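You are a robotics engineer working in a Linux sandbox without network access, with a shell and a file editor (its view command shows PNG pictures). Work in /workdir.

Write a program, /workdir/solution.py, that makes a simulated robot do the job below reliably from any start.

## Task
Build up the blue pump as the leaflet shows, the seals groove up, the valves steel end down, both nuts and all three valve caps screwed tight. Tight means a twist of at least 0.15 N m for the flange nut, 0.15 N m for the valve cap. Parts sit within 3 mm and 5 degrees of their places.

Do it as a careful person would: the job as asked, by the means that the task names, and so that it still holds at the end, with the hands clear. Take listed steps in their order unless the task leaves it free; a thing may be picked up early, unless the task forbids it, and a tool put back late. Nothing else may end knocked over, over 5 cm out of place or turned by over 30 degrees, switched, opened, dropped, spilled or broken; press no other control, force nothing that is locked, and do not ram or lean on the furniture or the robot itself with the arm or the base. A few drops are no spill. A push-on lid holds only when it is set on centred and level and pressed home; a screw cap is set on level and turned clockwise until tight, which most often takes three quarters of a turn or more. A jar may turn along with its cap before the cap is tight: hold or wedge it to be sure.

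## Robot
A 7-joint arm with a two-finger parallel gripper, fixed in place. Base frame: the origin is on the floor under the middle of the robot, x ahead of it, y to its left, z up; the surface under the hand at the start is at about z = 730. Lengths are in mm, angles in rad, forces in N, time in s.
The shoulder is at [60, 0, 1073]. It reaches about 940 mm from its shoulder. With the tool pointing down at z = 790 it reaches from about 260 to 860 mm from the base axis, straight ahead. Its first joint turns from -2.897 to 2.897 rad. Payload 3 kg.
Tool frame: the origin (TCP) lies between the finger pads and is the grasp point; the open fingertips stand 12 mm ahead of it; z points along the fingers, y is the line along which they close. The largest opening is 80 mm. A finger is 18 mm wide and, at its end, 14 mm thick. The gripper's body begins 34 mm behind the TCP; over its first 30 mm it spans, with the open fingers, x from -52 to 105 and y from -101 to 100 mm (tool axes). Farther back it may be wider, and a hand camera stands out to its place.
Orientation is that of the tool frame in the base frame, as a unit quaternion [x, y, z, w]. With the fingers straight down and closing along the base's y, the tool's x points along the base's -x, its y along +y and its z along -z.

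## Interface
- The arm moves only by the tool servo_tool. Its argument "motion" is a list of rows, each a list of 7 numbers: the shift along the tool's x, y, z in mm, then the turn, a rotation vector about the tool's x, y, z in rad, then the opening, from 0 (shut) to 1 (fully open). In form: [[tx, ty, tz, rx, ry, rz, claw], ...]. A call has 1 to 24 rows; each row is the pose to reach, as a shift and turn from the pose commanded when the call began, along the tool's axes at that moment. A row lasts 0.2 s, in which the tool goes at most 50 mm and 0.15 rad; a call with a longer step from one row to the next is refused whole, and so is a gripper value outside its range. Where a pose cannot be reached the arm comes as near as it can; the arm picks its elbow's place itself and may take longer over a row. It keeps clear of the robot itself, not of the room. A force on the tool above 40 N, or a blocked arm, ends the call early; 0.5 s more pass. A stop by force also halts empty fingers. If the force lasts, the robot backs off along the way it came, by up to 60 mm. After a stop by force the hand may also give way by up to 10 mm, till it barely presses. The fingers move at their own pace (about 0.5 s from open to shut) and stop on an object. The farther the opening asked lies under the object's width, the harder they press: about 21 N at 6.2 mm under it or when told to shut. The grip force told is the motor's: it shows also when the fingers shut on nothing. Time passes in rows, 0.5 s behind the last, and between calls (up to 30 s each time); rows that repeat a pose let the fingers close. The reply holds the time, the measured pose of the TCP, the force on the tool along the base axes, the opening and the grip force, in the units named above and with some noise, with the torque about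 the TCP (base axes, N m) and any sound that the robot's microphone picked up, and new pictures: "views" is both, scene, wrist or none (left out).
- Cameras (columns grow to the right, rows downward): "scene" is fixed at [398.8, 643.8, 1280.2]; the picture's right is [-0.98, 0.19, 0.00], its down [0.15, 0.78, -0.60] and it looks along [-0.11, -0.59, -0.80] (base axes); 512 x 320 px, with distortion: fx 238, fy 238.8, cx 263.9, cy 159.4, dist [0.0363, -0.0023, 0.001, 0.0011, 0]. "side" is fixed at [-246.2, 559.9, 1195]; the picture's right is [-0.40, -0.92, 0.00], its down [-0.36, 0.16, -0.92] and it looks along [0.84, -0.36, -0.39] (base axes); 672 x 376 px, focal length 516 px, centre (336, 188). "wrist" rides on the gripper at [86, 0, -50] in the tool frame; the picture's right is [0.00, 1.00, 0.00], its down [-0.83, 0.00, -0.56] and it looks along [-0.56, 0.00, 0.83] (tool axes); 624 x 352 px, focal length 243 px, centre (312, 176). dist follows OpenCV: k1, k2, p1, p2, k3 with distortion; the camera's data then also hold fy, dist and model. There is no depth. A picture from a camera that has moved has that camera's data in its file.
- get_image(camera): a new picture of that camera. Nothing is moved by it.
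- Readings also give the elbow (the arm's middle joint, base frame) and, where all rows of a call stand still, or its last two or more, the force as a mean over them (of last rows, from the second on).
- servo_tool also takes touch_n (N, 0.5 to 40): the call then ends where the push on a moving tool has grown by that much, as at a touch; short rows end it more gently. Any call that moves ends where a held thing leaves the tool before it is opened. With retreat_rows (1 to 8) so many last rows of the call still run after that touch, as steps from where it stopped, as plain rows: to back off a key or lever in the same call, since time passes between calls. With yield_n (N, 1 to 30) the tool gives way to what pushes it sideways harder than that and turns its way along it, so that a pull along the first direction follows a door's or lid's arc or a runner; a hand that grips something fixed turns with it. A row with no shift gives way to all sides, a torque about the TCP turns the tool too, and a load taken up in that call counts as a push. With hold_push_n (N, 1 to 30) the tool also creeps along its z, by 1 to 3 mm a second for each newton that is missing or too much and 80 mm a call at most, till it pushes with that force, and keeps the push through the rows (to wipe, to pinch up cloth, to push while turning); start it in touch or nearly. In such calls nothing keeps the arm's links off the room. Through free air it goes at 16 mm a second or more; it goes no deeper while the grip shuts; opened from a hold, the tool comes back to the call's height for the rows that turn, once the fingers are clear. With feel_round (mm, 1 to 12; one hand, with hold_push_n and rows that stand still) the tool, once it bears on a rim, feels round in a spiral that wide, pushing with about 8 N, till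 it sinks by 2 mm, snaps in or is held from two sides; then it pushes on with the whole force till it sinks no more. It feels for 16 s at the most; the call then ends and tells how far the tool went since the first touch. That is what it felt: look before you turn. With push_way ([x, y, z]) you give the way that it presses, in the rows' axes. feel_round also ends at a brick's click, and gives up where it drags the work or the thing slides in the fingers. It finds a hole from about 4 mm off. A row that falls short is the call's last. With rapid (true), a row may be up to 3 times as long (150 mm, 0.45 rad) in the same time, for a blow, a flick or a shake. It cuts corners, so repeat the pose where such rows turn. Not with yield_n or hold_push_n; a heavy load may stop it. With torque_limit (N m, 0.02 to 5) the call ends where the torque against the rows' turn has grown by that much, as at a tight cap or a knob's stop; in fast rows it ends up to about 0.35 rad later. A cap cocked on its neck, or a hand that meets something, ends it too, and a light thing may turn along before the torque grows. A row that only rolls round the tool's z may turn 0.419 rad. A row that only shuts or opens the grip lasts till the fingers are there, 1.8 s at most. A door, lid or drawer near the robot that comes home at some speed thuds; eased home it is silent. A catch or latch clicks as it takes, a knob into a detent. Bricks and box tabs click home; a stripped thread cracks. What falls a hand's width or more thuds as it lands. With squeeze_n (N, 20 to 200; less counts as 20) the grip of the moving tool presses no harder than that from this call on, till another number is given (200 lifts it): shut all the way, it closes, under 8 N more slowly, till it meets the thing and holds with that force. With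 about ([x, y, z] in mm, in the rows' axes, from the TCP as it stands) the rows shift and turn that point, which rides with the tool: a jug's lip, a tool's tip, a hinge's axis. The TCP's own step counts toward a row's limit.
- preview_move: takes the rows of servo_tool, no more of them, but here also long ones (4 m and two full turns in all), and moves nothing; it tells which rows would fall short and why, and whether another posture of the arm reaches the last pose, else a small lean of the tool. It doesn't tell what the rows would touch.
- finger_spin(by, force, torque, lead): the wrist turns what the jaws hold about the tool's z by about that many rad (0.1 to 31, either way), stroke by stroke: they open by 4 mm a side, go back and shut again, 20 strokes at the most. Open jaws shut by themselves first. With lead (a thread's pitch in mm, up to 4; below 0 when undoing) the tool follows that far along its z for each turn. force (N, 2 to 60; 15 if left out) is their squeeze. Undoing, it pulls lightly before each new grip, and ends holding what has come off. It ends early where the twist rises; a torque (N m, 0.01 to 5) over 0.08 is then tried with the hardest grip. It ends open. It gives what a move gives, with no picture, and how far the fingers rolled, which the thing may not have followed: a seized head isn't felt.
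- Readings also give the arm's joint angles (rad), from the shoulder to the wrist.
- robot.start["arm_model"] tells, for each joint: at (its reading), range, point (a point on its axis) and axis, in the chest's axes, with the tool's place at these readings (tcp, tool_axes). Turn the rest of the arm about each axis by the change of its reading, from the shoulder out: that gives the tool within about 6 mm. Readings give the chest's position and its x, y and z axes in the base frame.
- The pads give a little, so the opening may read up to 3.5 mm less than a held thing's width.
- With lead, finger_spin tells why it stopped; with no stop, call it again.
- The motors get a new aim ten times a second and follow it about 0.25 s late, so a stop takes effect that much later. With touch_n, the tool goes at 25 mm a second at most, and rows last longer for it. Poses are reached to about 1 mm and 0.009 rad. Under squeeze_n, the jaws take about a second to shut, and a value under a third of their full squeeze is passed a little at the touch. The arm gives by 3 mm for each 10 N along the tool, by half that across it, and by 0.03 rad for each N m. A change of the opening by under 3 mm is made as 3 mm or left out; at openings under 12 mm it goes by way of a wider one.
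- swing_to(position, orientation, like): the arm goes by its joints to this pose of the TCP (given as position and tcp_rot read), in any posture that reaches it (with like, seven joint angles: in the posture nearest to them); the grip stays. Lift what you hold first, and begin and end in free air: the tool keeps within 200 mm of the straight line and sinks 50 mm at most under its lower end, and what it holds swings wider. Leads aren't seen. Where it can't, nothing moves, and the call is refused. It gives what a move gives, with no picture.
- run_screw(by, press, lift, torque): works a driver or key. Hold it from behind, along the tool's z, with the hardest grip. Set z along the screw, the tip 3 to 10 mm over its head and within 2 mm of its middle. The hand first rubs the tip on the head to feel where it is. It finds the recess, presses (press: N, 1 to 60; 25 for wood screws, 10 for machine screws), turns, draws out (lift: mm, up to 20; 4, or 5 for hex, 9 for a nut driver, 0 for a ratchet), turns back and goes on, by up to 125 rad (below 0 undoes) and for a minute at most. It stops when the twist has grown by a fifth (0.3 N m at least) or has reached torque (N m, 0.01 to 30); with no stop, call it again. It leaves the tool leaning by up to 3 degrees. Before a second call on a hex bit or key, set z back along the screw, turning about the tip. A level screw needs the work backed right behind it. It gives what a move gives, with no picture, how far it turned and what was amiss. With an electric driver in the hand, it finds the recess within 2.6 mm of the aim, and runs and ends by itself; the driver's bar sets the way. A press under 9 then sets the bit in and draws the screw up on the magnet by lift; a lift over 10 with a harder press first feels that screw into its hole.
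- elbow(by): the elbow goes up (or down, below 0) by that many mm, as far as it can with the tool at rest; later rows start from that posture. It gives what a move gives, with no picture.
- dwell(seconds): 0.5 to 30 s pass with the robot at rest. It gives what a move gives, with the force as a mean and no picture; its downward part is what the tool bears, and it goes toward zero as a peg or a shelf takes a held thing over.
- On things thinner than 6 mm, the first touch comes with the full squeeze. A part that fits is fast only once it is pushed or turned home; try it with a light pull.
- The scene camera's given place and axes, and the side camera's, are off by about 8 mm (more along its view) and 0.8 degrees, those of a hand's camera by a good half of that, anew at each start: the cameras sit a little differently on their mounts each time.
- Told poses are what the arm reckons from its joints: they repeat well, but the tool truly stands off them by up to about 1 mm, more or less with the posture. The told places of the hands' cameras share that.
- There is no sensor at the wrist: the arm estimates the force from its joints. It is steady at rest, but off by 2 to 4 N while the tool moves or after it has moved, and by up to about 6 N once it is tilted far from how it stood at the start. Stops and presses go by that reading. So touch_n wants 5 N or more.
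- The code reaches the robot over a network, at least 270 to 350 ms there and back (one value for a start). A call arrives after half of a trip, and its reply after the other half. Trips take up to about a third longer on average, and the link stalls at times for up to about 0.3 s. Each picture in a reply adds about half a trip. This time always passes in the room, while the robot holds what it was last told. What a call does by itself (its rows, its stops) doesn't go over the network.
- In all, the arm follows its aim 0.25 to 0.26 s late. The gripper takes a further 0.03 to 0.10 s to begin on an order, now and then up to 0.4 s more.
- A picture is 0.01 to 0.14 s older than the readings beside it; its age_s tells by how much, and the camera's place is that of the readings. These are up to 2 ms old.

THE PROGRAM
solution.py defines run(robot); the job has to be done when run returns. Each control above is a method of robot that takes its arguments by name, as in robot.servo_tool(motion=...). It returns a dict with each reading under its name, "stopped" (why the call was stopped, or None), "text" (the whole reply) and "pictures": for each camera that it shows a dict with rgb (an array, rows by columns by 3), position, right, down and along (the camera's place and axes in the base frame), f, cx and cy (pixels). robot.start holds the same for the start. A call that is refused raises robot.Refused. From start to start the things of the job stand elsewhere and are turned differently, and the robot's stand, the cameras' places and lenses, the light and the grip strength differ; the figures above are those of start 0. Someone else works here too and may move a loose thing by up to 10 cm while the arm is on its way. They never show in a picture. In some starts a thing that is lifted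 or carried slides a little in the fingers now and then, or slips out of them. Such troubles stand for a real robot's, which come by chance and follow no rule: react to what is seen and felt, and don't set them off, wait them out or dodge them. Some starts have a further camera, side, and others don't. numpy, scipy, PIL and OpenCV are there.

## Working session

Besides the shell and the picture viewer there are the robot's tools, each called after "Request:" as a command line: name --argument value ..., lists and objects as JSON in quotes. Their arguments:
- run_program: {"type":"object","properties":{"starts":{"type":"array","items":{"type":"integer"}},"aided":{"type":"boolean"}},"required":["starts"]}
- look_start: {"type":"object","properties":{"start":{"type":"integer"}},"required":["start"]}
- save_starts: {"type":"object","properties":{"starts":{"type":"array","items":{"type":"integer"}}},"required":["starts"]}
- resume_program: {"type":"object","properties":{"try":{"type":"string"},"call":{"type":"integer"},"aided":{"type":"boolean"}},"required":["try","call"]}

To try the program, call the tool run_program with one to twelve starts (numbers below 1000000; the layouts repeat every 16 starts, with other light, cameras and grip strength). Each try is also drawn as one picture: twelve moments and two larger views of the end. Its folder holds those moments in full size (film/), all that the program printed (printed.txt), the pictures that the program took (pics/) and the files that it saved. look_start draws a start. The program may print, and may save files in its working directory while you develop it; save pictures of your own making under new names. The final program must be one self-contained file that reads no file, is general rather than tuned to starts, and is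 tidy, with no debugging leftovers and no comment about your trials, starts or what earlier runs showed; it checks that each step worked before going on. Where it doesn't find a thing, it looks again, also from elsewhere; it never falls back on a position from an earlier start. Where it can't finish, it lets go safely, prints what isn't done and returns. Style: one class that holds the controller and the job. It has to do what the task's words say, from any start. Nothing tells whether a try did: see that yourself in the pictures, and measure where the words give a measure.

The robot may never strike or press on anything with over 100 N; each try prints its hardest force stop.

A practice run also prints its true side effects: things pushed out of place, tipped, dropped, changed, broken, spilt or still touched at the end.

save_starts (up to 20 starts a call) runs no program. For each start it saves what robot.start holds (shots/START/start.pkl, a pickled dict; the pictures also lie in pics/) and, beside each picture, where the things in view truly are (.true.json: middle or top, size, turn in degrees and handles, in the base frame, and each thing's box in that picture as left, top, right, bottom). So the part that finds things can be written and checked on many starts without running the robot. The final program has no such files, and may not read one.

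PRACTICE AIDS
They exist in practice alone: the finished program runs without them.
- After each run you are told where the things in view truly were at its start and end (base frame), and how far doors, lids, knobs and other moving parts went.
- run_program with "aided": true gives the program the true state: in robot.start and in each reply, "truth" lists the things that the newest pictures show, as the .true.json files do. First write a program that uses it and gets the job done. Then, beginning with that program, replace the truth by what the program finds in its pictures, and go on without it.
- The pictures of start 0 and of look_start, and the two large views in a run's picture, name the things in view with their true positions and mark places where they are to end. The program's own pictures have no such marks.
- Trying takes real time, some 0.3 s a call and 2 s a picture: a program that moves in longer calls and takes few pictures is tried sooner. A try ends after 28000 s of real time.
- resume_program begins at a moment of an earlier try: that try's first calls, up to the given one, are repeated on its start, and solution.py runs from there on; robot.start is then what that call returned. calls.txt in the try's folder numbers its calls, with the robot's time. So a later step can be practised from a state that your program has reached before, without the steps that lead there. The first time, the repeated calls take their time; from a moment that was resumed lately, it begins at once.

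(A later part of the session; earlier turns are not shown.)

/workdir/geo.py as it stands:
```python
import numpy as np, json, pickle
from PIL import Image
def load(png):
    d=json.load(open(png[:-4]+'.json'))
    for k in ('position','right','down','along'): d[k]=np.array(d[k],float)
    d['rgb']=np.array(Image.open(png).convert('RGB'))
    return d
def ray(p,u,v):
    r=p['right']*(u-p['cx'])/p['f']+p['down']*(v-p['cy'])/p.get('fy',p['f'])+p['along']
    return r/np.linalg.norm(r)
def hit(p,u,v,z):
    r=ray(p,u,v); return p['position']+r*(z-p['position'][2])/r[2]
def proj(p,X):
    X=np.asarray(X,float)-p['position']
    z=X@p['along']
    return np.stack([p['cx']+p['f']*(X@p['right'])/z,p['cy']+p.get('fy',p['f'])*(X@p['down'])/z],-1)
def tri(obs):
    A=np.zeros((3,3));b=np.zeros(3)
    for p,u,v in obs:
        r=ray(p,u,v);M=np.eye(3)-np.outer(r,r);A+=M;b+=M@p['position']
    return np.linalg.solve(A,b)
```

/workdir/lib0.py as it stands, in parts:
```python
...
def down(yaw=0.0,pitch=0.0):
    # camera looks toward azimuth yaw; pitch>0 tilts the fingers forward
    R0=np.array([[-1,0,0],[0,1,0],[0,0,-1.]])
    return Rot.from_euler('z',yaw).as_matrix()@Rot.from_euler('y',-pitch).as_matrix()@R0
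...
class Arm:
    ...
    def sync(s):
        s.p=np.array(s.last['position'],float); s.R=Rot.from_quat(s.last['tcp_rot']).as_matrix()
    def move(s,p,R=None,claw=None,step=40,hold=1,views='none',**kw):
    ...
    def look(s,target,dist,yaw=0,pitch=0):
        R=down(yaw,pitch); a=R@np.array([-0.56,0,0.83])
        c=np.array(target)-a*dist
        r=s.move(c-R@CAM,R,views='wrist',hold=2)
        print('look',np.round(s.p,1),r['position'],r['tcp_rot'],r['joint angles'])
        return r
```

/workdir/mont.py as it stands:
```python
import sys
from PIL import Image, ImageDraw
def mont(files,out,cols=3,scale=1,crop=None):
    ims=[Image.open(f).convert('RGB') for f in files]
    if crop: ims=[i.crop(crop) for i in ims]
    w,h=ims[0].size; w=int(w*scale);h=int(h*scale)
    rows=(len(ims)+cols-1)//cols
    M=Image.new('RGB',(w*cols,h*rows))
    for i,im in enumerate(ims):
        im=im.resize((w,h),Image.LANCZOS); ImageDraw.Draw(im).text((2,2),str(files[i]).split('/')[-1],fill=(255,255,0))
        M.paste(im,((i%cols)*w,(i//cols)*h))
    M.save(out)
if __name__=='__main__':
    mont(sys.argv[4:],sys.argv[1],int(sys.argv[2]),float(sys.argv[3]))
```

View /workdir/v/a.png

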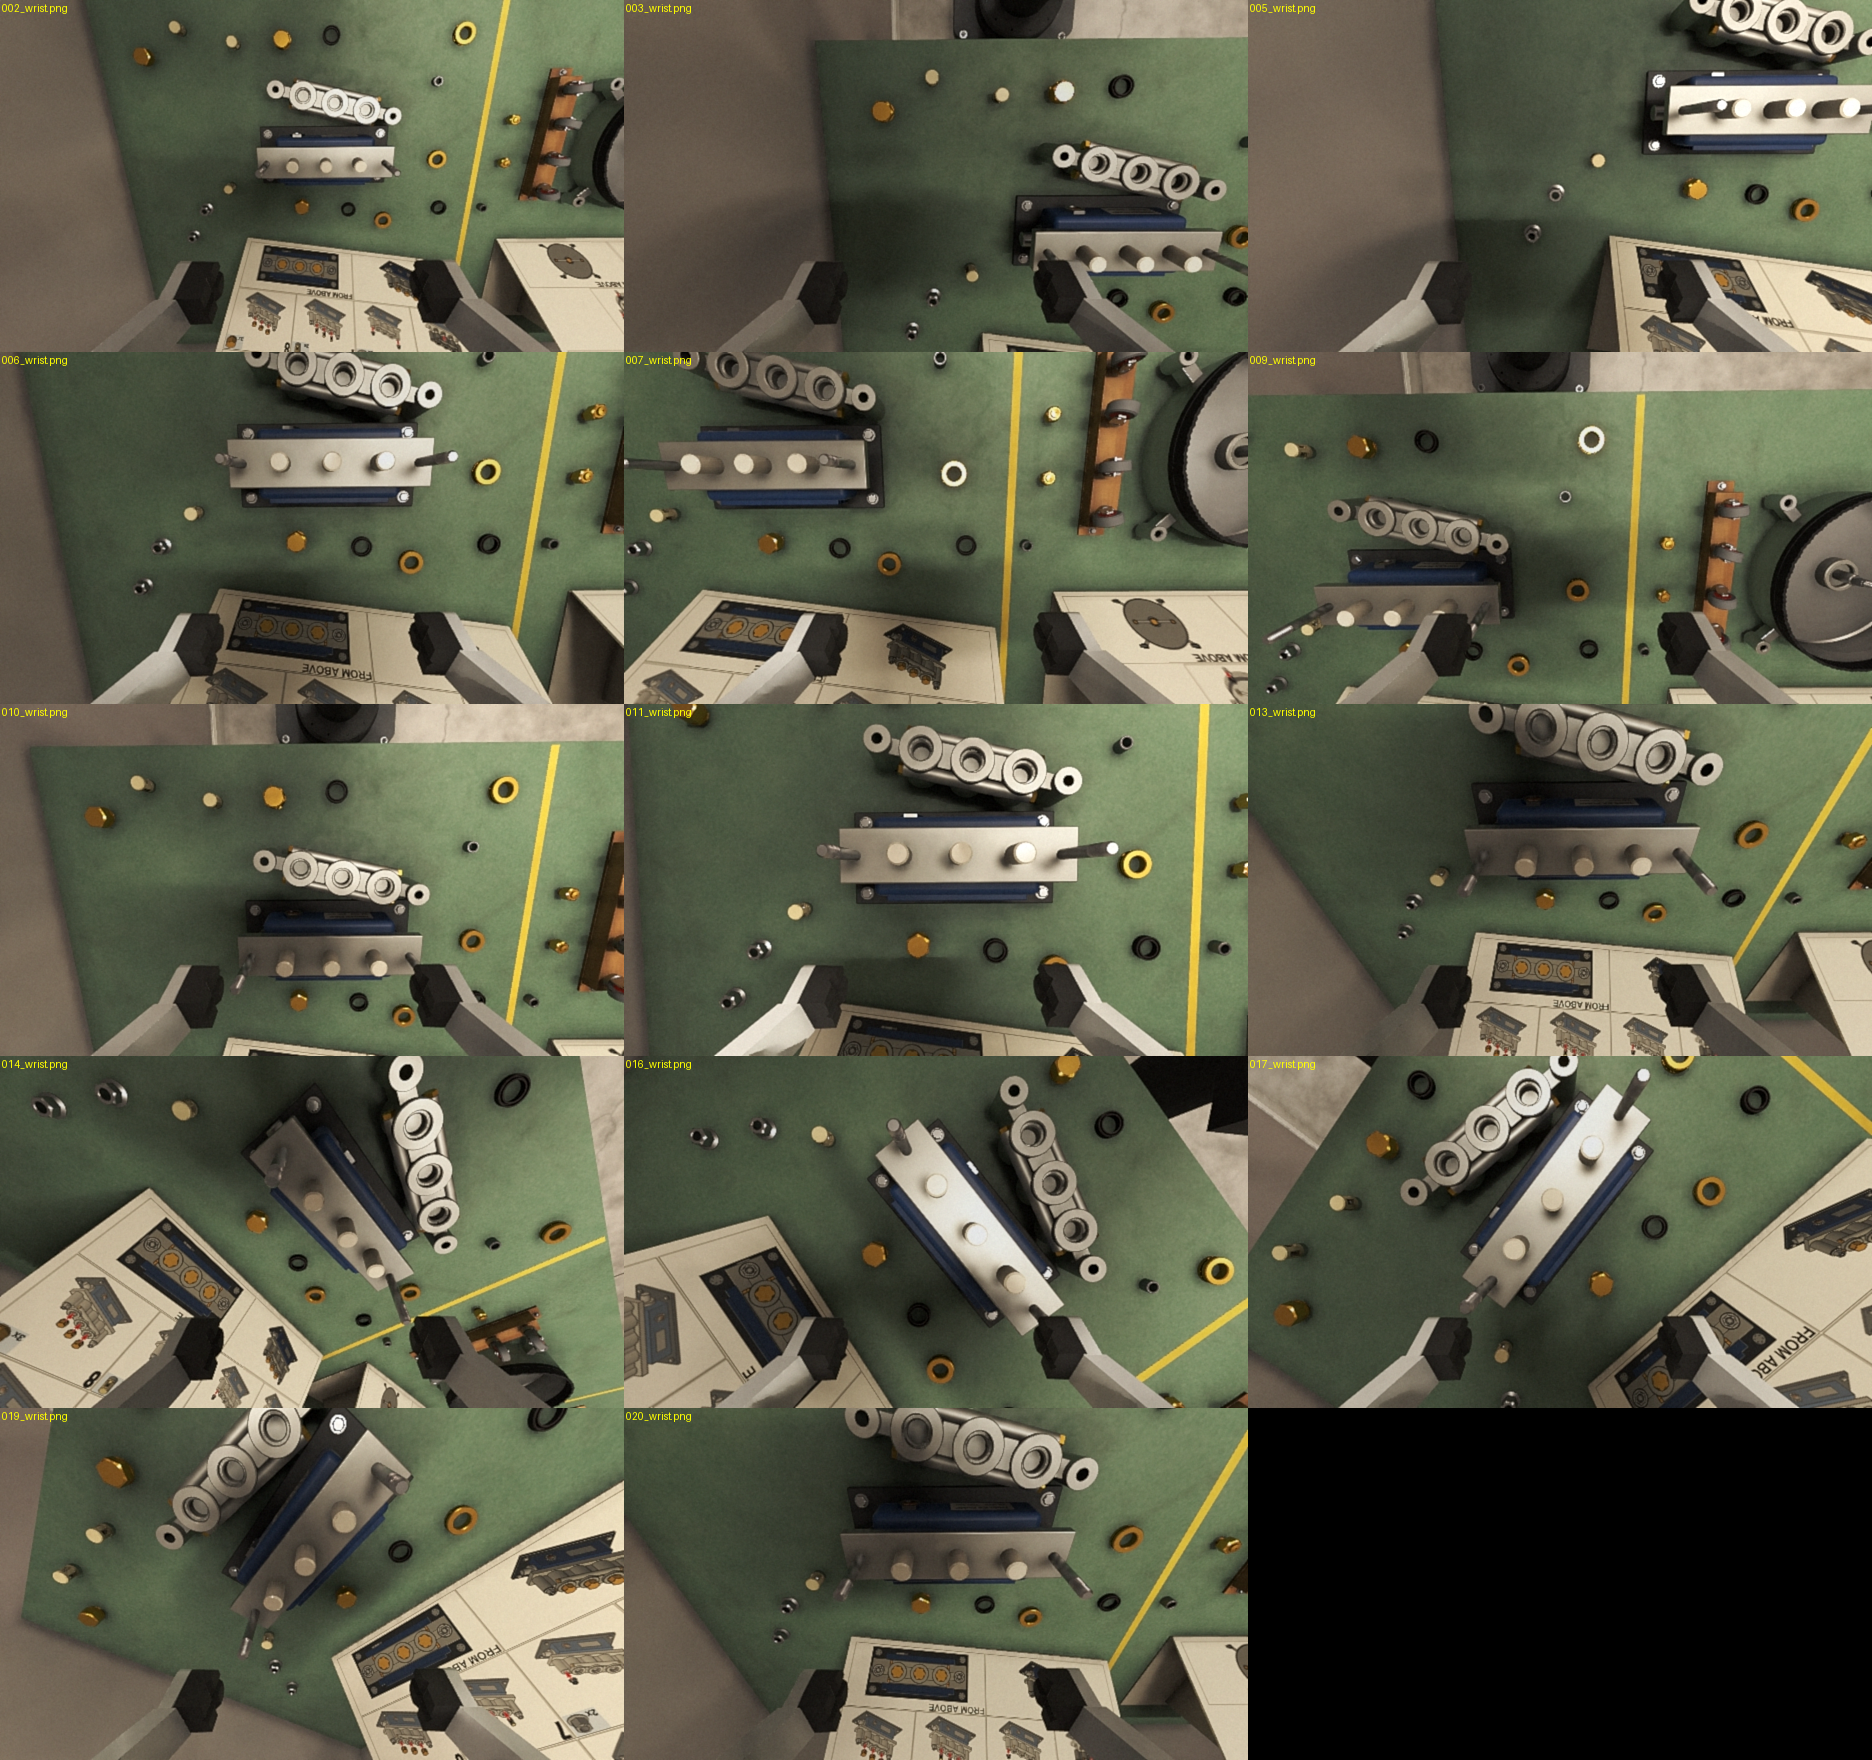

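```bash
cd /workdir; cat > fit0.py <<'EOF'
import numpy as np, cv2, json, glob
from scipy.spatial.transform import Rotation as Rot
from geo import load
np.set_printoptions(precision=2,suppress=True,linewidth=160)
def cam(p,h):
    R=np.stack([p['right'],p['down'],p['along']],1); u,_,v=np.linalg.svd(R); R=u@v
    return p['position']+R@h[:3], R@Rot.from_rotvec(h[3:6]/200).as_matrix(), p['f']*(1+(h[6]/200 if len(h)>6 else 0))
def proj(p,h,X):
    c,R,f=cam(p,h); Y=(X-c)@R
    return np.stack([p['cx']-.5+f*Y[...,0]/Y[...,2],p['cy']-.5+f*Y[...,1]/Y[...,2]],-1)
def ortho(p,h,z,c,th,half,res):
    a=np.arange(-half[0],half[0]+1e-6,res); b=np.arange(-half[1],half[1]+1e-6,res)
    A,B=np.meshgrid(a,b,indexing='ij')
    X=np.stack([c[0]+A*np.cos(th)-B*np.sin(th),c[1]+A*np.sin(th)+B*np.cos(th),np.full_like(A,z)],-1)
    uv=proj(p,h,X).astype(np.float32)
    return cv2.remap(p['rgb'],uv[...,0],uv[...,1],cv2.INTER_CUBIC),X
def find_pump(p,c):
    res=2.0
    o,X=ortho(p,np.zeros(6),790,c,0,(300,300),res)
    f=cv2.GaussianBlur(o.astype(np.float32),(0,0),.7)+6
    r,g,b=f[...,0],f[...,1],f[...,2]
    L=np.log(f.mean(2)); blue=np.clip(np.log(b/r)/0.4,0,1)
    green=np.clip(np.log(g/np.sqrt(r*b))/0.2,0,1)
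    k=np.arange(-130,131,res); A,B=np.meshgrid(k,k,indexing='ij'); best=(-9,)
    for th in np.radians(np.arange(-90,90,3)):
        u=A*np.cos(th)+B*np.sin(th); v=-A*np.sin(th)+B*np.cos(th)
        m=lambda q:(q/q.sum()).astype(np.float32)
        top=m((abs(u)<23)&(abs(v)<106)); side=m((abs(u)>26)&(abs(u)<36)&(abs(v)<75)); ends=m((abs(u)<23)&(abs(v)>110)&(abs(v)<125))
        s=cv2.filter2D(L,-1,top-.7*side-.3*ends)+cv2.filter2D(blue,-1,side-top)-cv2.filter2D(green,-1,top+.5*side)
        i=np.unravel_index(s.argmax(),s.shape)
        if s[i]>best[0]: best=(s[i],*X[i][:2],th)
    return best
PUMP={0:(585,330,45),1:(590,-55,0),2:(440,-515,-45),3:(530,335,45),4:(500,375,45),5:(585,-160,0),6:(450,-420,-45),7:(505,-58,0),8:(440,400,45)}
def seg(a,b,n):
    a,b=np.array(a,float),np.array(b,float); t=((np.arange(n)+.5)/n)[:,None]
    return a+(b-a)*t, np.tile((b-a)/np.linalg.norm(b-a),(n,1))
def circ(c,r,n,a0=0,a1=2*np.pi):
    a=a0+(a1-a0)*(np.arange(n)+.5)/n
    return np.array(c)+r*np.stack([np.cos(a),np.sin(a),0*a],1), np.stack([-np.sin(a),np.cos(a),0*a],1)
def search(p,uv,nrm,W,sig):
    t=np.arange(-W-1,W+1.01,.25)
    tan=nrm[:,::-1]*[1,-1]
    if 'img' not in p: p['img']=cv2.GaussianBlur(p['rgb'].astype(np.float32),(0,0),.6)
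    P=0
    for o in (-1,0,1):
        q=(uv[:,None]+nrm[:,None]*t[None,:,None]+o*tan[:,None]).astype(np.float32)
        P=P+cv2.remap(p['img'],q[...,0],q[...,1],cv2.INTER_CUBIC)/3
    G=np.linalg.norm(P[:,4:]-P[:,:-4],axis=2); t=t[2:-2]
    pk=(G[:,1:-1]>=G[:,2:])&(G[:,1:-1]>G[:,:-2])
    S=np.where(pk,np.sqrt(G[:,1:-1])*np.exp(-.5*(t[1:-1]/sig)**2),0); i=S.argmax(1)+1; r=np.arange(len(i))
    d=(G[r,i-1]-G[r,i+1])/(2*(G[r,i-1]-2*G[r,i]+G[r,i+1])-1e-9)
    H,Wd=p['rgb'].shape[:2]
    ok=(S.max(1)>0)&(G[r,i]>8)&(uv[:,0]>4)&(uv[:,0]<Wd-5)&(uv[:,1]>4)&(uv[:,1]<H-5)&~((uv[:,1]>250)&(abs(uv[:,0]-312)>75))
    return t[i]+.25*d,ok,G[r,i]
def fit(pics,model,x0,free,stages=((10,6),(6,3),(4,2),(3,1.5),(2,1),(2,1)),prior=None):
    x=dict(x0)
    H=lambda x:np.array([x['h%d'%i] for i in range(7)])
    for W,sig in stages:
        obs=[]
        for p in pics:
            X,T,tag=model(x,cam(p,H(x))[0],None); uv=proj(p,H(x),X); t=proj(p,H(x),X+.1*T)-uv; t/=np.linalg.norm(t,axis=1)[:,None]
            n=t[:,::-1]*[1,-1]; d,ok,g=search(p,uv,n,W,sig)
            obs.append((p,uv+n*d[:,None],n,ok,cam(p,H(x))[0],tag))
        def res(x): return np.concatenate([(((proj(p,H(x),model(x,c,None)[0])-q)*n).sum(1)+x['bias']*(tag=='top'))[ok] for p,q,n,ok,c,tag in obs])
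        r=res(x); J=np.stack([(res({**x,k:x[k]+.01})-r)/.01 for k in free],1); dx=np.zeros(len(free))
        for it in range(15):
            e=r+J@dx; w=1/(1+(e/(sig*.35))**2)**2
            dx=np.linalg.solve(J.T@(J*w[:,None])+1e-3*np.eye(len(free)),-J.T@(w*r))
        for k,d in zip(free,dx): x[k]+=d
    e=r+J@dx; tags=np.concatenate([o[5][o[3]] for o in obs]); vi=np.concatenate([np.full(o[3].sum(),i) for i,o in enumerate(obs)])
    return x,e,tags,vi,obs
def pump(x,c,_):
    th=x['th']/100; R=Rot.from_euler('z',th).as_matrix(); o=np.array([x['x'],x['y'],x['z']]); cl=(c-o)@R
    out=[]
    def rect(a,b,z0,z1,tag,n):
        P=[(a,-b),(a,b),(-a,b),(-a,-b)]; N=[(1,0),(0,1),(-1,0),(0,-1)]; D=[a,b,a,b]
        for i in range(4):
            near=cl[:2]@N[i]>D[i]; z=z0 if near else z1
            X,T=seg((*P[i],z),(*P[(i+1)%4],z),n[i%2]); out.append((X,T,np.array([tag+('n' if near else '')]*len(X))))
    rect(x['ta'],x['tb'],-x['tt'],0,'top',(40,12))
    rect(x['ba'],x['bb'],x['bz']-x['bt'],x['bz'],'base',(40,20))
    for k in (-1,0,1):
        X,T=circ((0,k*x['ps'],x['pz']),x['pr'],20); out.append((X,T,np.array(['pl']*20)))
    for k in (-1,1):
        s=np.array([0,k*x['ss']]); d=cl[:2]-s; D=np.linalg.norm(d); a0=np.arctan2(d[1],d[0]); da=np.arccos(min(1,x['sr']/D))
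        for sg in (-1,1):
            q=s+x['sr']*np.array([np.cos(a0+sg*da),np.sin(a0+sg*da)])
            X,T=seg((*q,5),(*q,55),10); out.append((X,T,np.array(['stud']*10)))
    X,T,tag=[np.concatenate(z) for z in zip(*out)]
    return X@R.T+o,T@R.T,tag
X0=dict(z=791,ta=25,tb=108,tt=10,ba=52,bb=113,bz=-55,bt=6,ps=50,pz=29,pr=9,ss=94,sr=5,bias=0,**{'h%d'%i:0. for i in range(7)})
def draw(p,h,X,out,sc=3):
    im=cv2.resize(p['rgb'][...,::-1],None,fx=sc,fy=sc,interpolation=cv2.INTER_CUBIC)
    for u,v in (proj(p,h,X)+.5)*sc: cv2.circle(im,(int(u),int(v)),1,(0,0,255),-1)
    cv2.imwrite(out,im)
if __name__=='__main__':
    for s in (0,1,2,3,4,5,6,8):
        pics=[load(f) for f in sorted(glob.glob(f'runs/005_start{s}/pics/*wrist.png'))[1:]]
        b=find_pump(pics[0],PUMP[s][:2]); 
        x={**X0,'x':b[1],'y':b[2],'th':b[3]*100}
        hs=['h%d'%i for i in range(6)]
        x,*_=fit(pics[:1],pump,x,['x','y','th'],((5,3),(3,2)))
        x,*_=fit(pics,pump,x,['x','y','z','th']+hs)
        x,e,tags,vi,obs=fit(pics,pump,x,['x','y','z','th','ta','tb','tt','ba','bb','bz','bt','ps','pz','pr','ss','sr','h6']+hs,((4,2),(3,1.5),(2,1),(2,1),(2,1)))
        print(s,np.array(b),{k:round(float(v),2) for k,v in x.items()})
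        print('   ',{str(t):(round(float(np.median(e[tags==t])),2),round(float(np.median(abs(e[tags==t]))),2)) for t in np.unique(tags)})
        json.dump(x,open(f'v/cal{s}.json','w'))
        if s==1:
            h=np.array([x['h%d'%i] for i in range(7)])
            for i in (8,12): draw(pics[i],h,pump(x,cam(pics[i],h)[0],0)[0],f'v/d{i}.png')
EOF
time python3 fit0.py
```

```text
0 [  1.59 569.   338.     0.79] {'z': 790.76, 'ta': 24.13, 'tb': 106.26, 'tt': 12.61, 'ba': 52.04, 'bb': 111.95, 'bz': -57.08, 'bt': 4.81, 'ps': 50.02, 'pz': 26.96, 'pr': 8.99, 'ss': 92.06, 'sr': 4.86, 'bias': 0.0, 'h0': -6.55, 'h1': 2.99, 'h2': 3.24, 'h3': 0.43, 'h4': 0.53, 'h5': 0.97, 'h6': 0.82, 'x': 575.19, 'y': 336.01, 'th': 78.69}
    {'base': (0.04, 0.21), 'basen': (-0.03, 0.1), 'pl': (-0.03, 0.15), 'stud': (0.03, 0.16), 'top': (0.03, 0.18), 'topn': (-0.1, 0.25)}
1 [  1.49 592.   -71.     0.  ] {'z': 791.84, 'ta': 24.08, 'tb': 105.83, 'tt': 12.55, 'ba': 52.04, 'bb': 112.08, 'bz': -57.31, 'bt': 4.67, 'ps': 50.06, 'pz': 26.64, 'pr': 8.94, 'ss': 92.08, 'sr': 4.86, 'bias': 0.0, 'h0': 0.83, 'h1': 0.77, 'h2': -14.47, 'h3': -0.58, 'h4': 0.9, 'h5': -1.22, 'h6': 0.51, 'x': 595.01, 'y': -69.4, 'th': -0.02}
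    {'base': (0.01, 0.18), 'basen': (0.02, 0.09), 'pl': (-0.03, 0.16), 'stud': (0.02, 0.16), 'top': (0.02, 0.16), 'topn': (-0.02, 0.37)}
2 [   1.8   404.   -505.     -0.79] {'z': 792.24, 'ta': 24.05, 'tb': 105.74, 'tt': 13.56, 'ba': 51.86, 'bb': 111.58, 'bz': -56.92, 'bt': 5.56, 'ps': 49.94, 'pz': 26.3, 'pr': 8.91, 'ss': 91.84, 'sr': 4.84, 'bias': 0.0, 'h0': 1.48, 'h1': -3.13, 'h2': -0.43, 'h3': -2.77, 'h4': -0.04, 'h5': -0.65, 'h6': 0.17, 'x': 406.04, 'y': -505.09, 'th': -78.74}
    {'base': (0.02, 0.17), 'basen': (0.01, 0.1), 'pl': (-0.04, 0.2), 'stud': (0.04, 0.15), 'top': (0.01, 0.15), 'topn': (-0.14, 0.29)}
3 [  1.65 506.   341.     0.79] {'z': 791.31, 'ta': 24.29, 'tb': 106.12, 'tt': 12.04, 'ba': 51.97, 'bb': 112.06, 'bz': -57.24, 'bt': 4.6, 'ps': 50.0, 'pz': 26.68, 'pr': 9.04, 'ss': 92.01, 'sr': 4.81, 'bias': 0.0, 'h0': -1.68, 'h1': -3.78, 'h2': 0.89, 'h3': 0.14, 'h4': -1.14, 'h5': 1.04, 'h6': -0.01, 'x': 505.62, 'y': 336.04, 'th': 78.56}
    {'base': (-0.01, 0.15), 'basen': (-0.03, 0.1), 'pl': (-0.03, 0.18), 'stud': (0.01, 0.26), 'top': (0.01, 0.17), 'topn': (-0.17, 0.5)}
4 [  1.33 472.   375.     0.79] {'z': 792.45, 'ta': 24.23, 'tb': 106.21, 'tt': 12.16, 'ba': 51.98, 'bb': 112.05, 'bz': -57.32, 'bt': 4.35, 'ps': 50.02, 'pz': 26.61, 'pr': 9.02, 'ss': 92.12, 'sr': 4.77, 'bias': 0.0, 'h0': -1.28, 'h1': -2.59, 'h2': -2.2, 'h3': 1.27, 'h4': -1.05, 'h5': 2.08, 'h6': -0.15, 'x': 470.94, 'y': 370.74, 'th': 78.51}
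    {'base': (-0.0, 0.18), 'basen': (-0.01, 0.19), 'pl': (-0.04, 0.24), 'stud': (-0.06, 0.24), 'top': (0.0, 0.15), 'topn': (-0.32, 0.51)}
5 [   1.14  595.   -166.      0.  ] {'z': 791.68, 'ta': 24.38, 'tb': 106.15, 'tt': 11.47, 'ba': 52.05, 'bb': 112.07, 'bz': -57.29, 'bt': 4.36, 'ps': 50.06, 'pz': 26.88, 'pr': 9.04, 'ss': 92.06, 'sr': 4.78, 'bias': 0.0, 'h0': 0.39, 'h1': -0.92, 'h2': -6.37, 'h3': -0.73, 'h4': -1.22, 'h5': -1.47, 'h6': 0.84, 'x': 595.62, 'y': -168.83, 'th': 0.22}
    {'base': (0.03, 0.19), 'basen': (0.01, 0.13), 'pl': (-0.05, 0.21), 'stud': (0.05, 0.22), 'top': (-0.0, 0.18), 'topn': (0.05, 0.37)}
6 [   1.12  440.   -474.     -0.79] {'z': 792.96, 'ta': 24.16, 'tb': 105.86, 'tt': 12.04, 'ba': 52.14, 'bb': 112.25, 'bz': -58.07, 'bt': 3.88, 'ps': 50.08, 'pz': 26.54, 'pr': 9.02, 'ss': 92.21, 'sr': 4.8, 'bias': 0.0, 'h0': 0.19, 'h1': 4.73, 'h2': 2.38, 'h3': 2.27, 'h4': 1.71, 'h5': 1.57, 'h6': 1.17, 'x': 442.62, 'y': -470.59, 'th': -78.46}
    {'base': (0.01, 0.2), 'basen': (-0.01, 0.1), 'pl': (-0.05, 0.2), 'stud': (0.07, 0.22), 'top': (0.02, 0.19), 'topn': (-0.04, 0.32)}
8 [  1.46 440.   408.     0.79] {'z': 792.37, 'ta': 24.17, 'tb': 106.11, 'tt': 12.48, 'ba': 52.03, 'bb': 111.9, 'bz': -56.95, 'bt': 4.8, 'ps': 49.95, 'pz': 26.89, 'pr': 9.0, 'ss': 91.92, 'sr': 4.81, 'bias': 0.0, 'h0': 1.76, 'h1': -1.1, 'h2': 7.04, 'h3': 1.72, 'h4': 0.86, 'h5': -0.14, 'h6': 0.03, 'x': 435.13, 'y': 406.91, 'th': 78.49}
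    {'base': (0.05, 0.19), 'basen': (0.01, 0.08), 'pl': (-0.03, 0.19), 'stud': (0.04, 0.17), 'top': (0.02, 0.15), 'topn': (-0.03, 0.26)}
real	0m14.932s
user	0m19.005s
sys	0m0.140s
```

```bash
cd /workdir; cat lib0.py | sed "s/        print('look'.*//" > solution.py; cat >> solution.py <<'EOF'
def run(robot):
    a=Arm(robot)
    sd=robot.start['pictures']['side']
    c=sd['position']+sd['along']*380
    az=np.arctan2(sd['along'][1],sd['along'][0])
    a.move([*a.p[:2],1150])
    # level of the camera so that the outline is seen edge on
    c=sd['position']+np.array([np.cos(az),np.sin(az),0])*360; c[2]=sd['position'][2]-50
    for dy in (np.pi/2,np.pi,np.pi*.75,np.pi*1.25,np.pi*1.5):
        r=a.move(c,down(az+dy),hold=2); a.sync(); print(r['position'],r['tcp_rot'])
        robot.get_image(camera='side')
    a.move(c,down(az+np.pi),hold=2)
    a.move(c,None,claw=0.3,hold=4); robot.get_image(camera='side'); robot.get_image(camera='wrist')
    a.move(c,None,claw=0.0,hold=4); robot.get_image(camera='side'); robot.get_image(camera='wrist')
    a.move([450,0,1050],down(0),claw=1)
    def peek(p,yaw,pitches=(0,-0.4),d=125):
        for pitch in pitches:
            R=down(yaw,pitch)
            a.move([p[0],p[1],950],R)
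            a.move(np.array(p)+[0,0,0]+np.array([-np.cos(yaw),-np.sin(yaw),0])*(-10 if pitch else 15)+[0,0,38],R,hold=2,views='wrist')
        a.move([p[0],p[1],950],down(yaw))
    peek([492,94,740],0.0); peek([397,-13,738],np.pi/2); peek([572,179,742],0.0); peek([637,-318,754],0.0); peek([489,-274,749],0); peek([775,-242,744],-0.3,(0,0.2))
    a.move([400,-130,950],down(0))
    a.look([484,-130,770],170,0,0.1)
    a.look([484,-130,770],170,0,-0.5)
    a.look([595,-69,830],200,0,0.4)
    a.move([500,0,950],down(0))
    a.look([595,23,835],140,0,0.3)
EOF
```

```text
(no output)
```

Request:
run_program --starts '[1]'

```text
start 1: the program ran to its end; ended at 119 s after 55 calls; force stops 1, the hardest at 40 N; side effects: none; picture: runs/006_start1/film.png
truly, at the start (base frame, mm): alloy pump head middle [484.0, -130.0, 755.0], turned 79.0 degrees; hollow dowel middle [572.0, 179.0, 736.0], turned 87.0 degrees; hollow dowel middle [471.0, 7.0, 736.0], turned -151.0 degrees; seal retainer middle [492.0, 94.0, 735.0], turned -165.0 degrees; cup seal middle [397.0, -13.0, 734.0], turned -1.0 degrees; cage valve middle [637.0, -318.0, 742.0], turned -132.0 degrees; seal retainer middle [400.0, 221.0, 735.0], turned -44.0 degrees; cup seal middle [713.0, 252.0, 734.0], turned 155.0 degrees; cage valve middle [662.0, -228.0, 742.0], turned -175.0 degrees; seal retainer middle [685.0, 79.0, 735.0], turned 40.0 degrees; cup seal middle [618.0, 194.0, 734.0], turned 13.0 degrees; cage valve middle [706.0, -166.0, 742.0], turned -68.0 degrees; flange nut middle [775.0, -242.0, 737.0], turned -50.0 degrees; flange nut middle [705.0, -10.0, 737.0], turned -148.0 degrees; valve cap middle [489.0, -274.0, 739.0], turned 167.0 degrees; valve cap middle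 [609.0, -255.0, 739.0], turned -133.0 degrees
truly, at the end (base frame, mm): alloy pump head middle [483.0, -130.0, 755.0], turned 79.0 degrees; hollow dowel middle [572.0, 179.0, 736.0], turned 87.0 degrees; hollow dowel middle [471.0, 7.0, 736.0], turned -151.0 degrees; seal retainer middle [492.0, 94.0, 735.0], turned -165.0 degrees; cup seal middle [397.0, -13.0, 734.0], turned -1.0 degrees; cage valve middle [637.0, -318.0, 742.0], turned -132.0 degrees; seal retainer middle [400.0, 221.0, 735.0], turned -44.0 degrees; cup seal middle [713.0, 252.0, 734.0], turned 155.0 degrees; cage valve middle [662.0, -228.0, 742.0], turned -175.0 degrees; seal retainer middle [685.0, 79.0, 735.0], turned 40.0 degrees; cup seal middle [618.0, 194.0, 734.0], turned 13.0 degrees; cage valve middle [706.0, -166.0, 742.0], turned -68.0 degrees; flange nut middle [775.0, -242.0, 737.0], turned -50.0 degrees; flange nut middle [705.0, -10.0, 737.0], turned -148.0 degrees; valve cap middle [489.0, -274.0, 739.0], turned 167.0 degrees; valve cap middle [609.0, -255.0, 739.0], turned -133.0 degrees
[259.5, 312.0, 1208.3] [-0.326, 0.945, 0.002, -0.001]
[259.9, 312.3, 1208.6] [0.899, -0.438, 0.001, 0.0]
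[260.1, 311.8, 1208.4] [-0.665, 0.747, -0.001, 0.0]
[260.0, 312.0, 1208.5] [0.998, -0.062, 0.002, -0.001]
[260.1, 311.4, 1208.8] [0.945, 0.327, -0.002, 0.0]
stopped stopped in row 7: the force on the tool passed its limit at 40 N (the readings are from after the stop); the commanded pose is now the measured one
```

```bash
cd /workdir; ls runs/006_start1/pics/*.png | tr '\n' ' ' | sed 's#runs/006_start1/pics/##g'; python3 -c "
from mont import mont
import glob
mont(sorted(glob.glob('runs/006_start1/pics/*side.png'))[1:7],'v/a.png',3,2,(180,20,490,300))
mont(sorted(glob.glob('runs/006_start1/pics/*wrist.png'))[1:],'v/b.png',3,1)
"
```

```text
000_scene.png 000_side.png 000_wrist.png 004_side.png 006_side.png 009_side.png 011_side.png 014_side.png 018_side.png 019_wrist.png 021_side.png 022_wrist.png 026_wrist.png 029_wrist.png 033_wrist.png 035_wrist.png 040_wrist.png 042_wrist.png 047_wrist.png 049_wrist.png 053_wrist.png 056_wrist.png 060_wrist.png 063_wrist.png 067_wrist.png 068_wrist.png 069_wrist.png 072_wrist.png 
```

View /workdir/v/a.png

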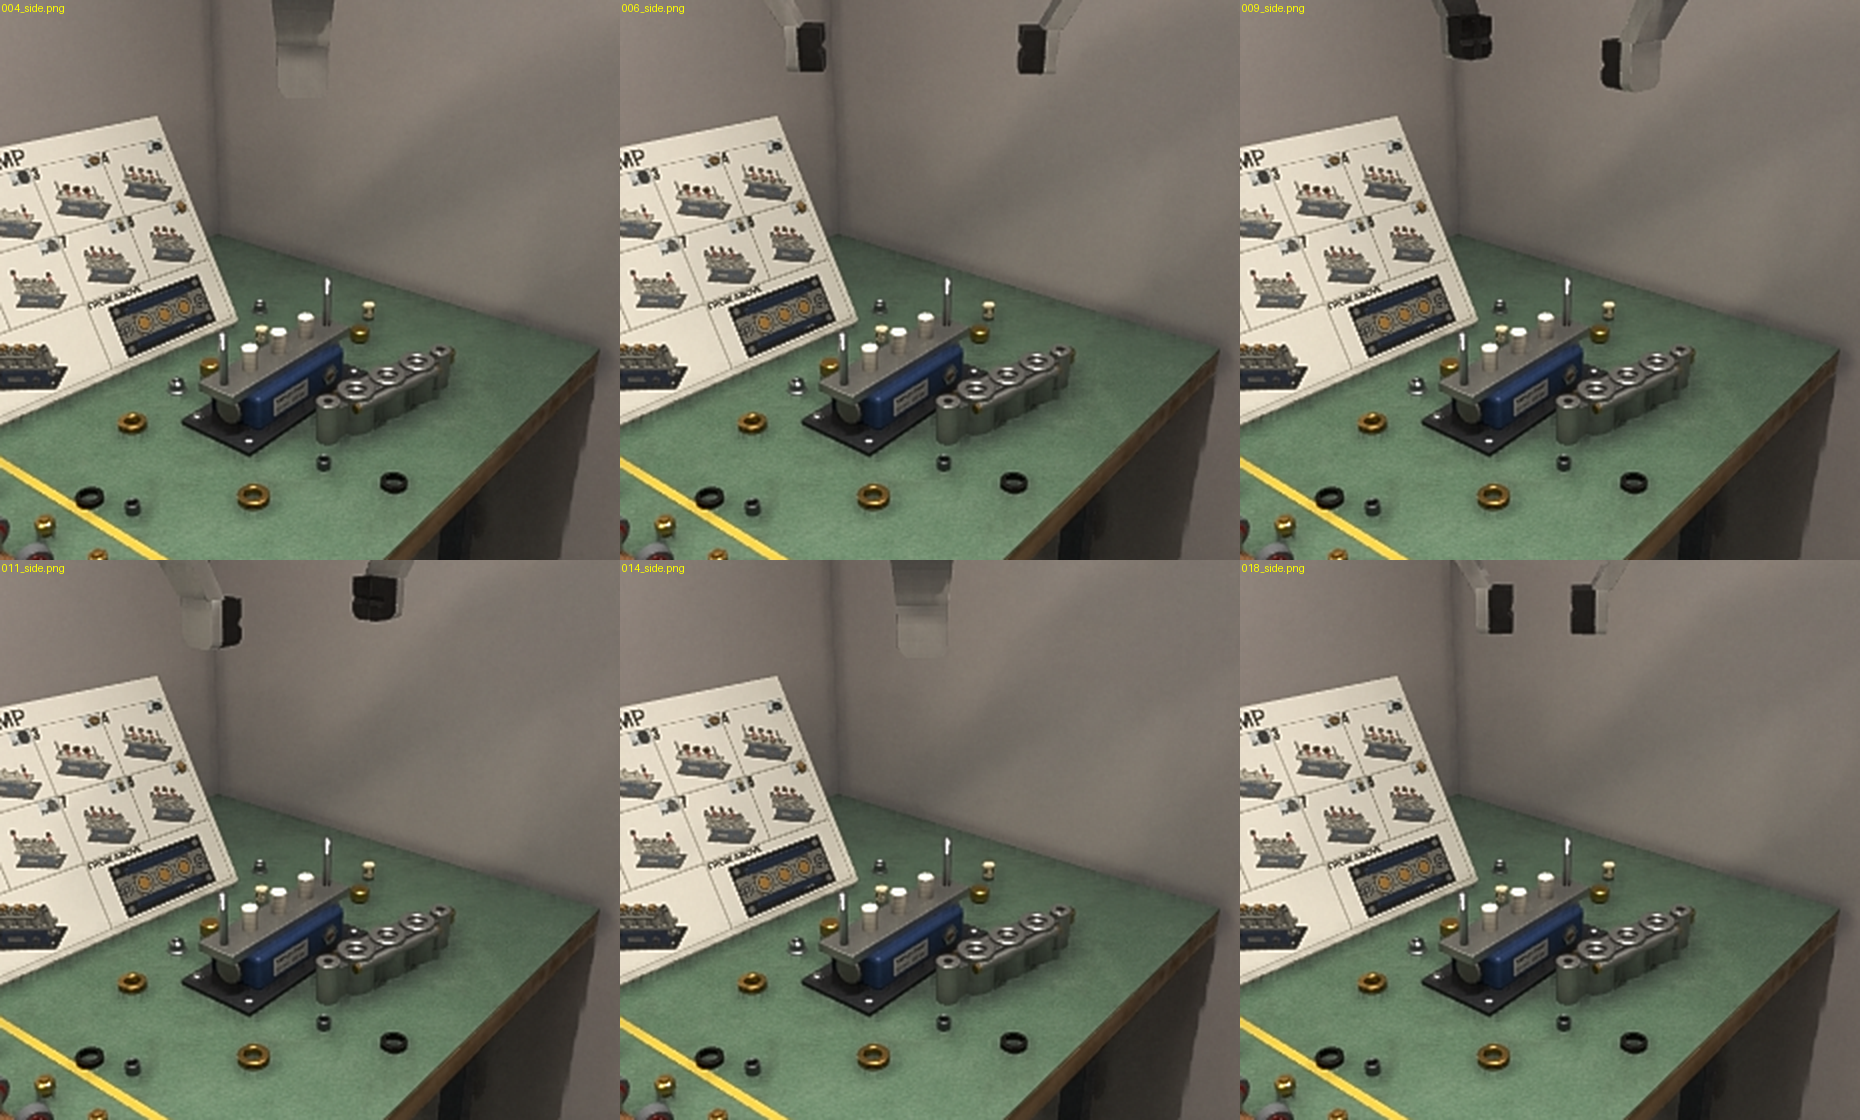

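View /workdir/v/b.png

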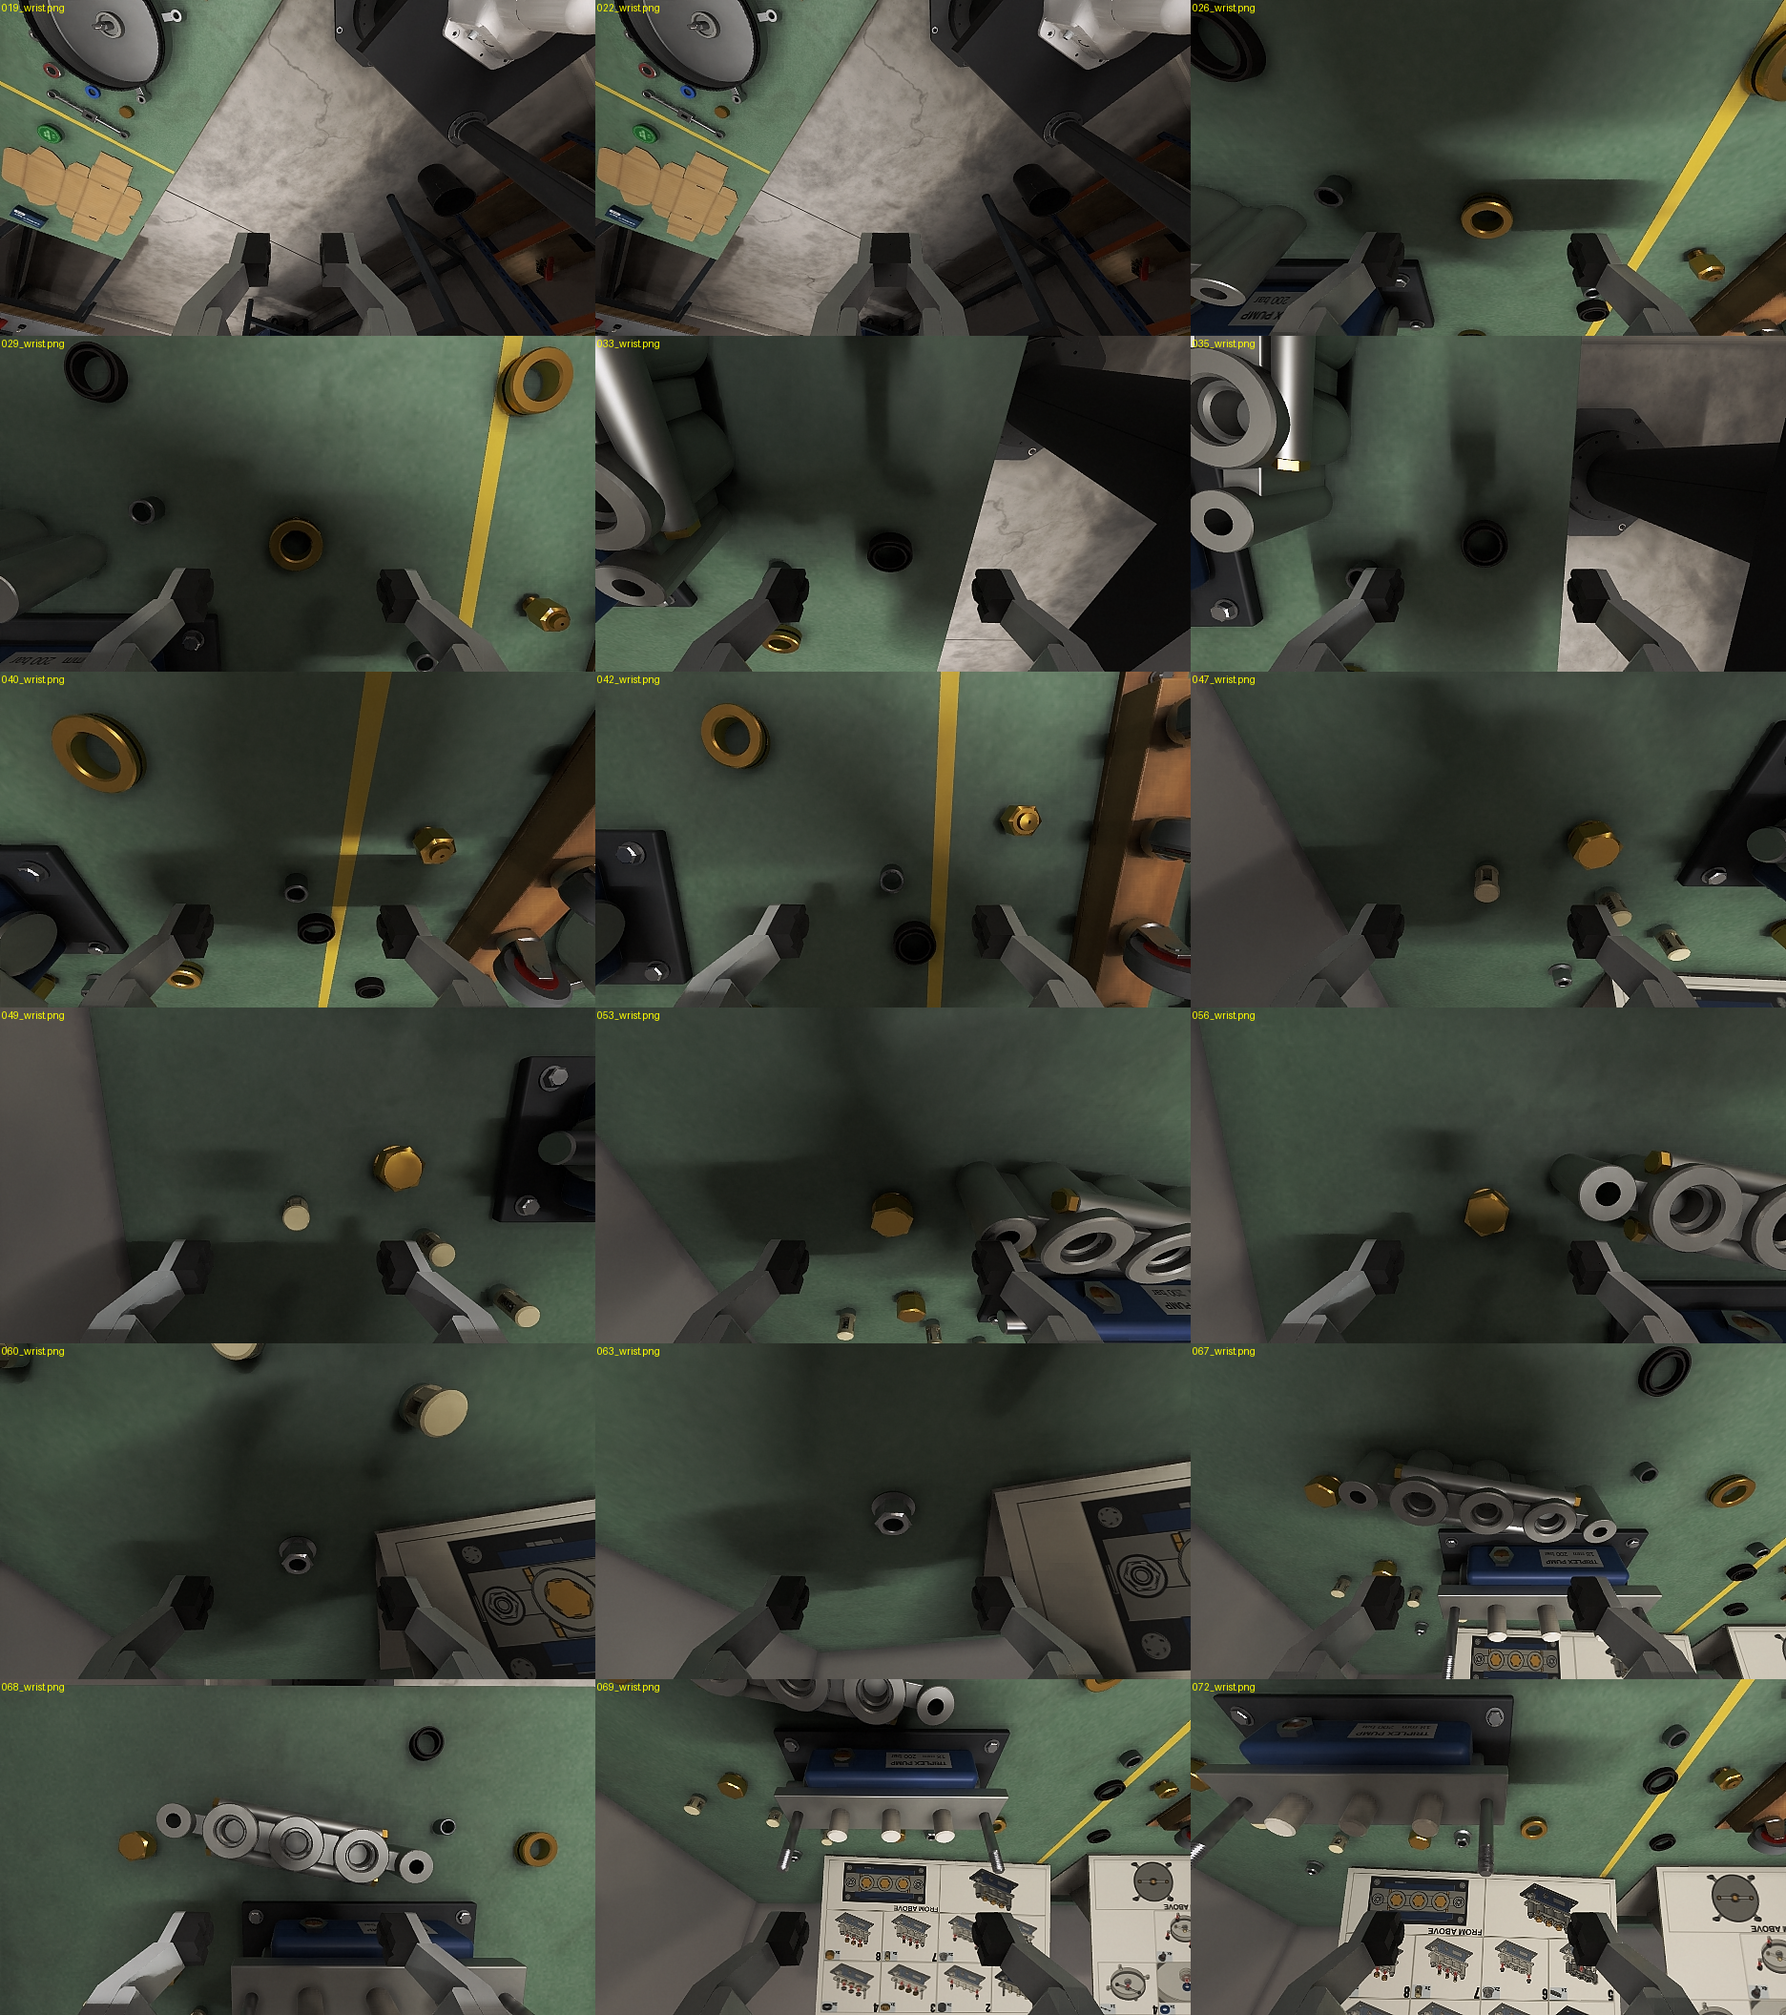

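```bash
cd /workdir; python3 -c "
from PIL import Image
P='runs/006_start1/pics/'
L=[('040',103,85),('026',310,228),('035',308,218),('029',100,35),('040',310,228),('047',310,222),('060',455,70),('047',422,180),('053',310,215),('063',312,178),('056',525,210),('072',310,180),('042',445,155),('035',40,90),('049',418,168)]
M=Image.new('RGB',(1900,1140))
for i,(n,u,v) in enumerate(L):
    h=55 if i in(0,10,13) else 38
    im=Image.open(P+n+'_wrist.png').crop((u-h,v-h,u+h,v+h)).rotate(180).resize((380,380),Image.BICUBIC).point(lambda x:255*(x/255)**.6)
    M.paste(im,((i%5)*380,(i//5)*380))
M.save('v/b.png')"
cat lib0.py | sed "s/        print('look'.*//" > solution.py; cat >> solution.py <<'EOF'
def run(robot):
    a=Arm(robot)
    sd=robot.start['pictures']['side']
    az=np.arctan2(sd['along'][1],sd['along'][0])
    a.move([*a.p[:2],1100])
    c=sd['position']+sd['along']*400; c[2]-=30
    el=np.arcsin(-sd['along'][2])
    ax=np.array([-np.sin(az),np.cos(az),0])
    for dy in (np.pi/2,np.pi,np.pi*1.25,np.pi*1.5):
        R=Rot.from_rotvec(ax*(el+0.12)).as_matrix()@down(az+dy)
        r=a.move(c,R,hold=2); a.sync(); print(r['position'],r['tcp_rot'])
        robot.get_image(camera='side')
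EOF
```

```text
(no output)
```

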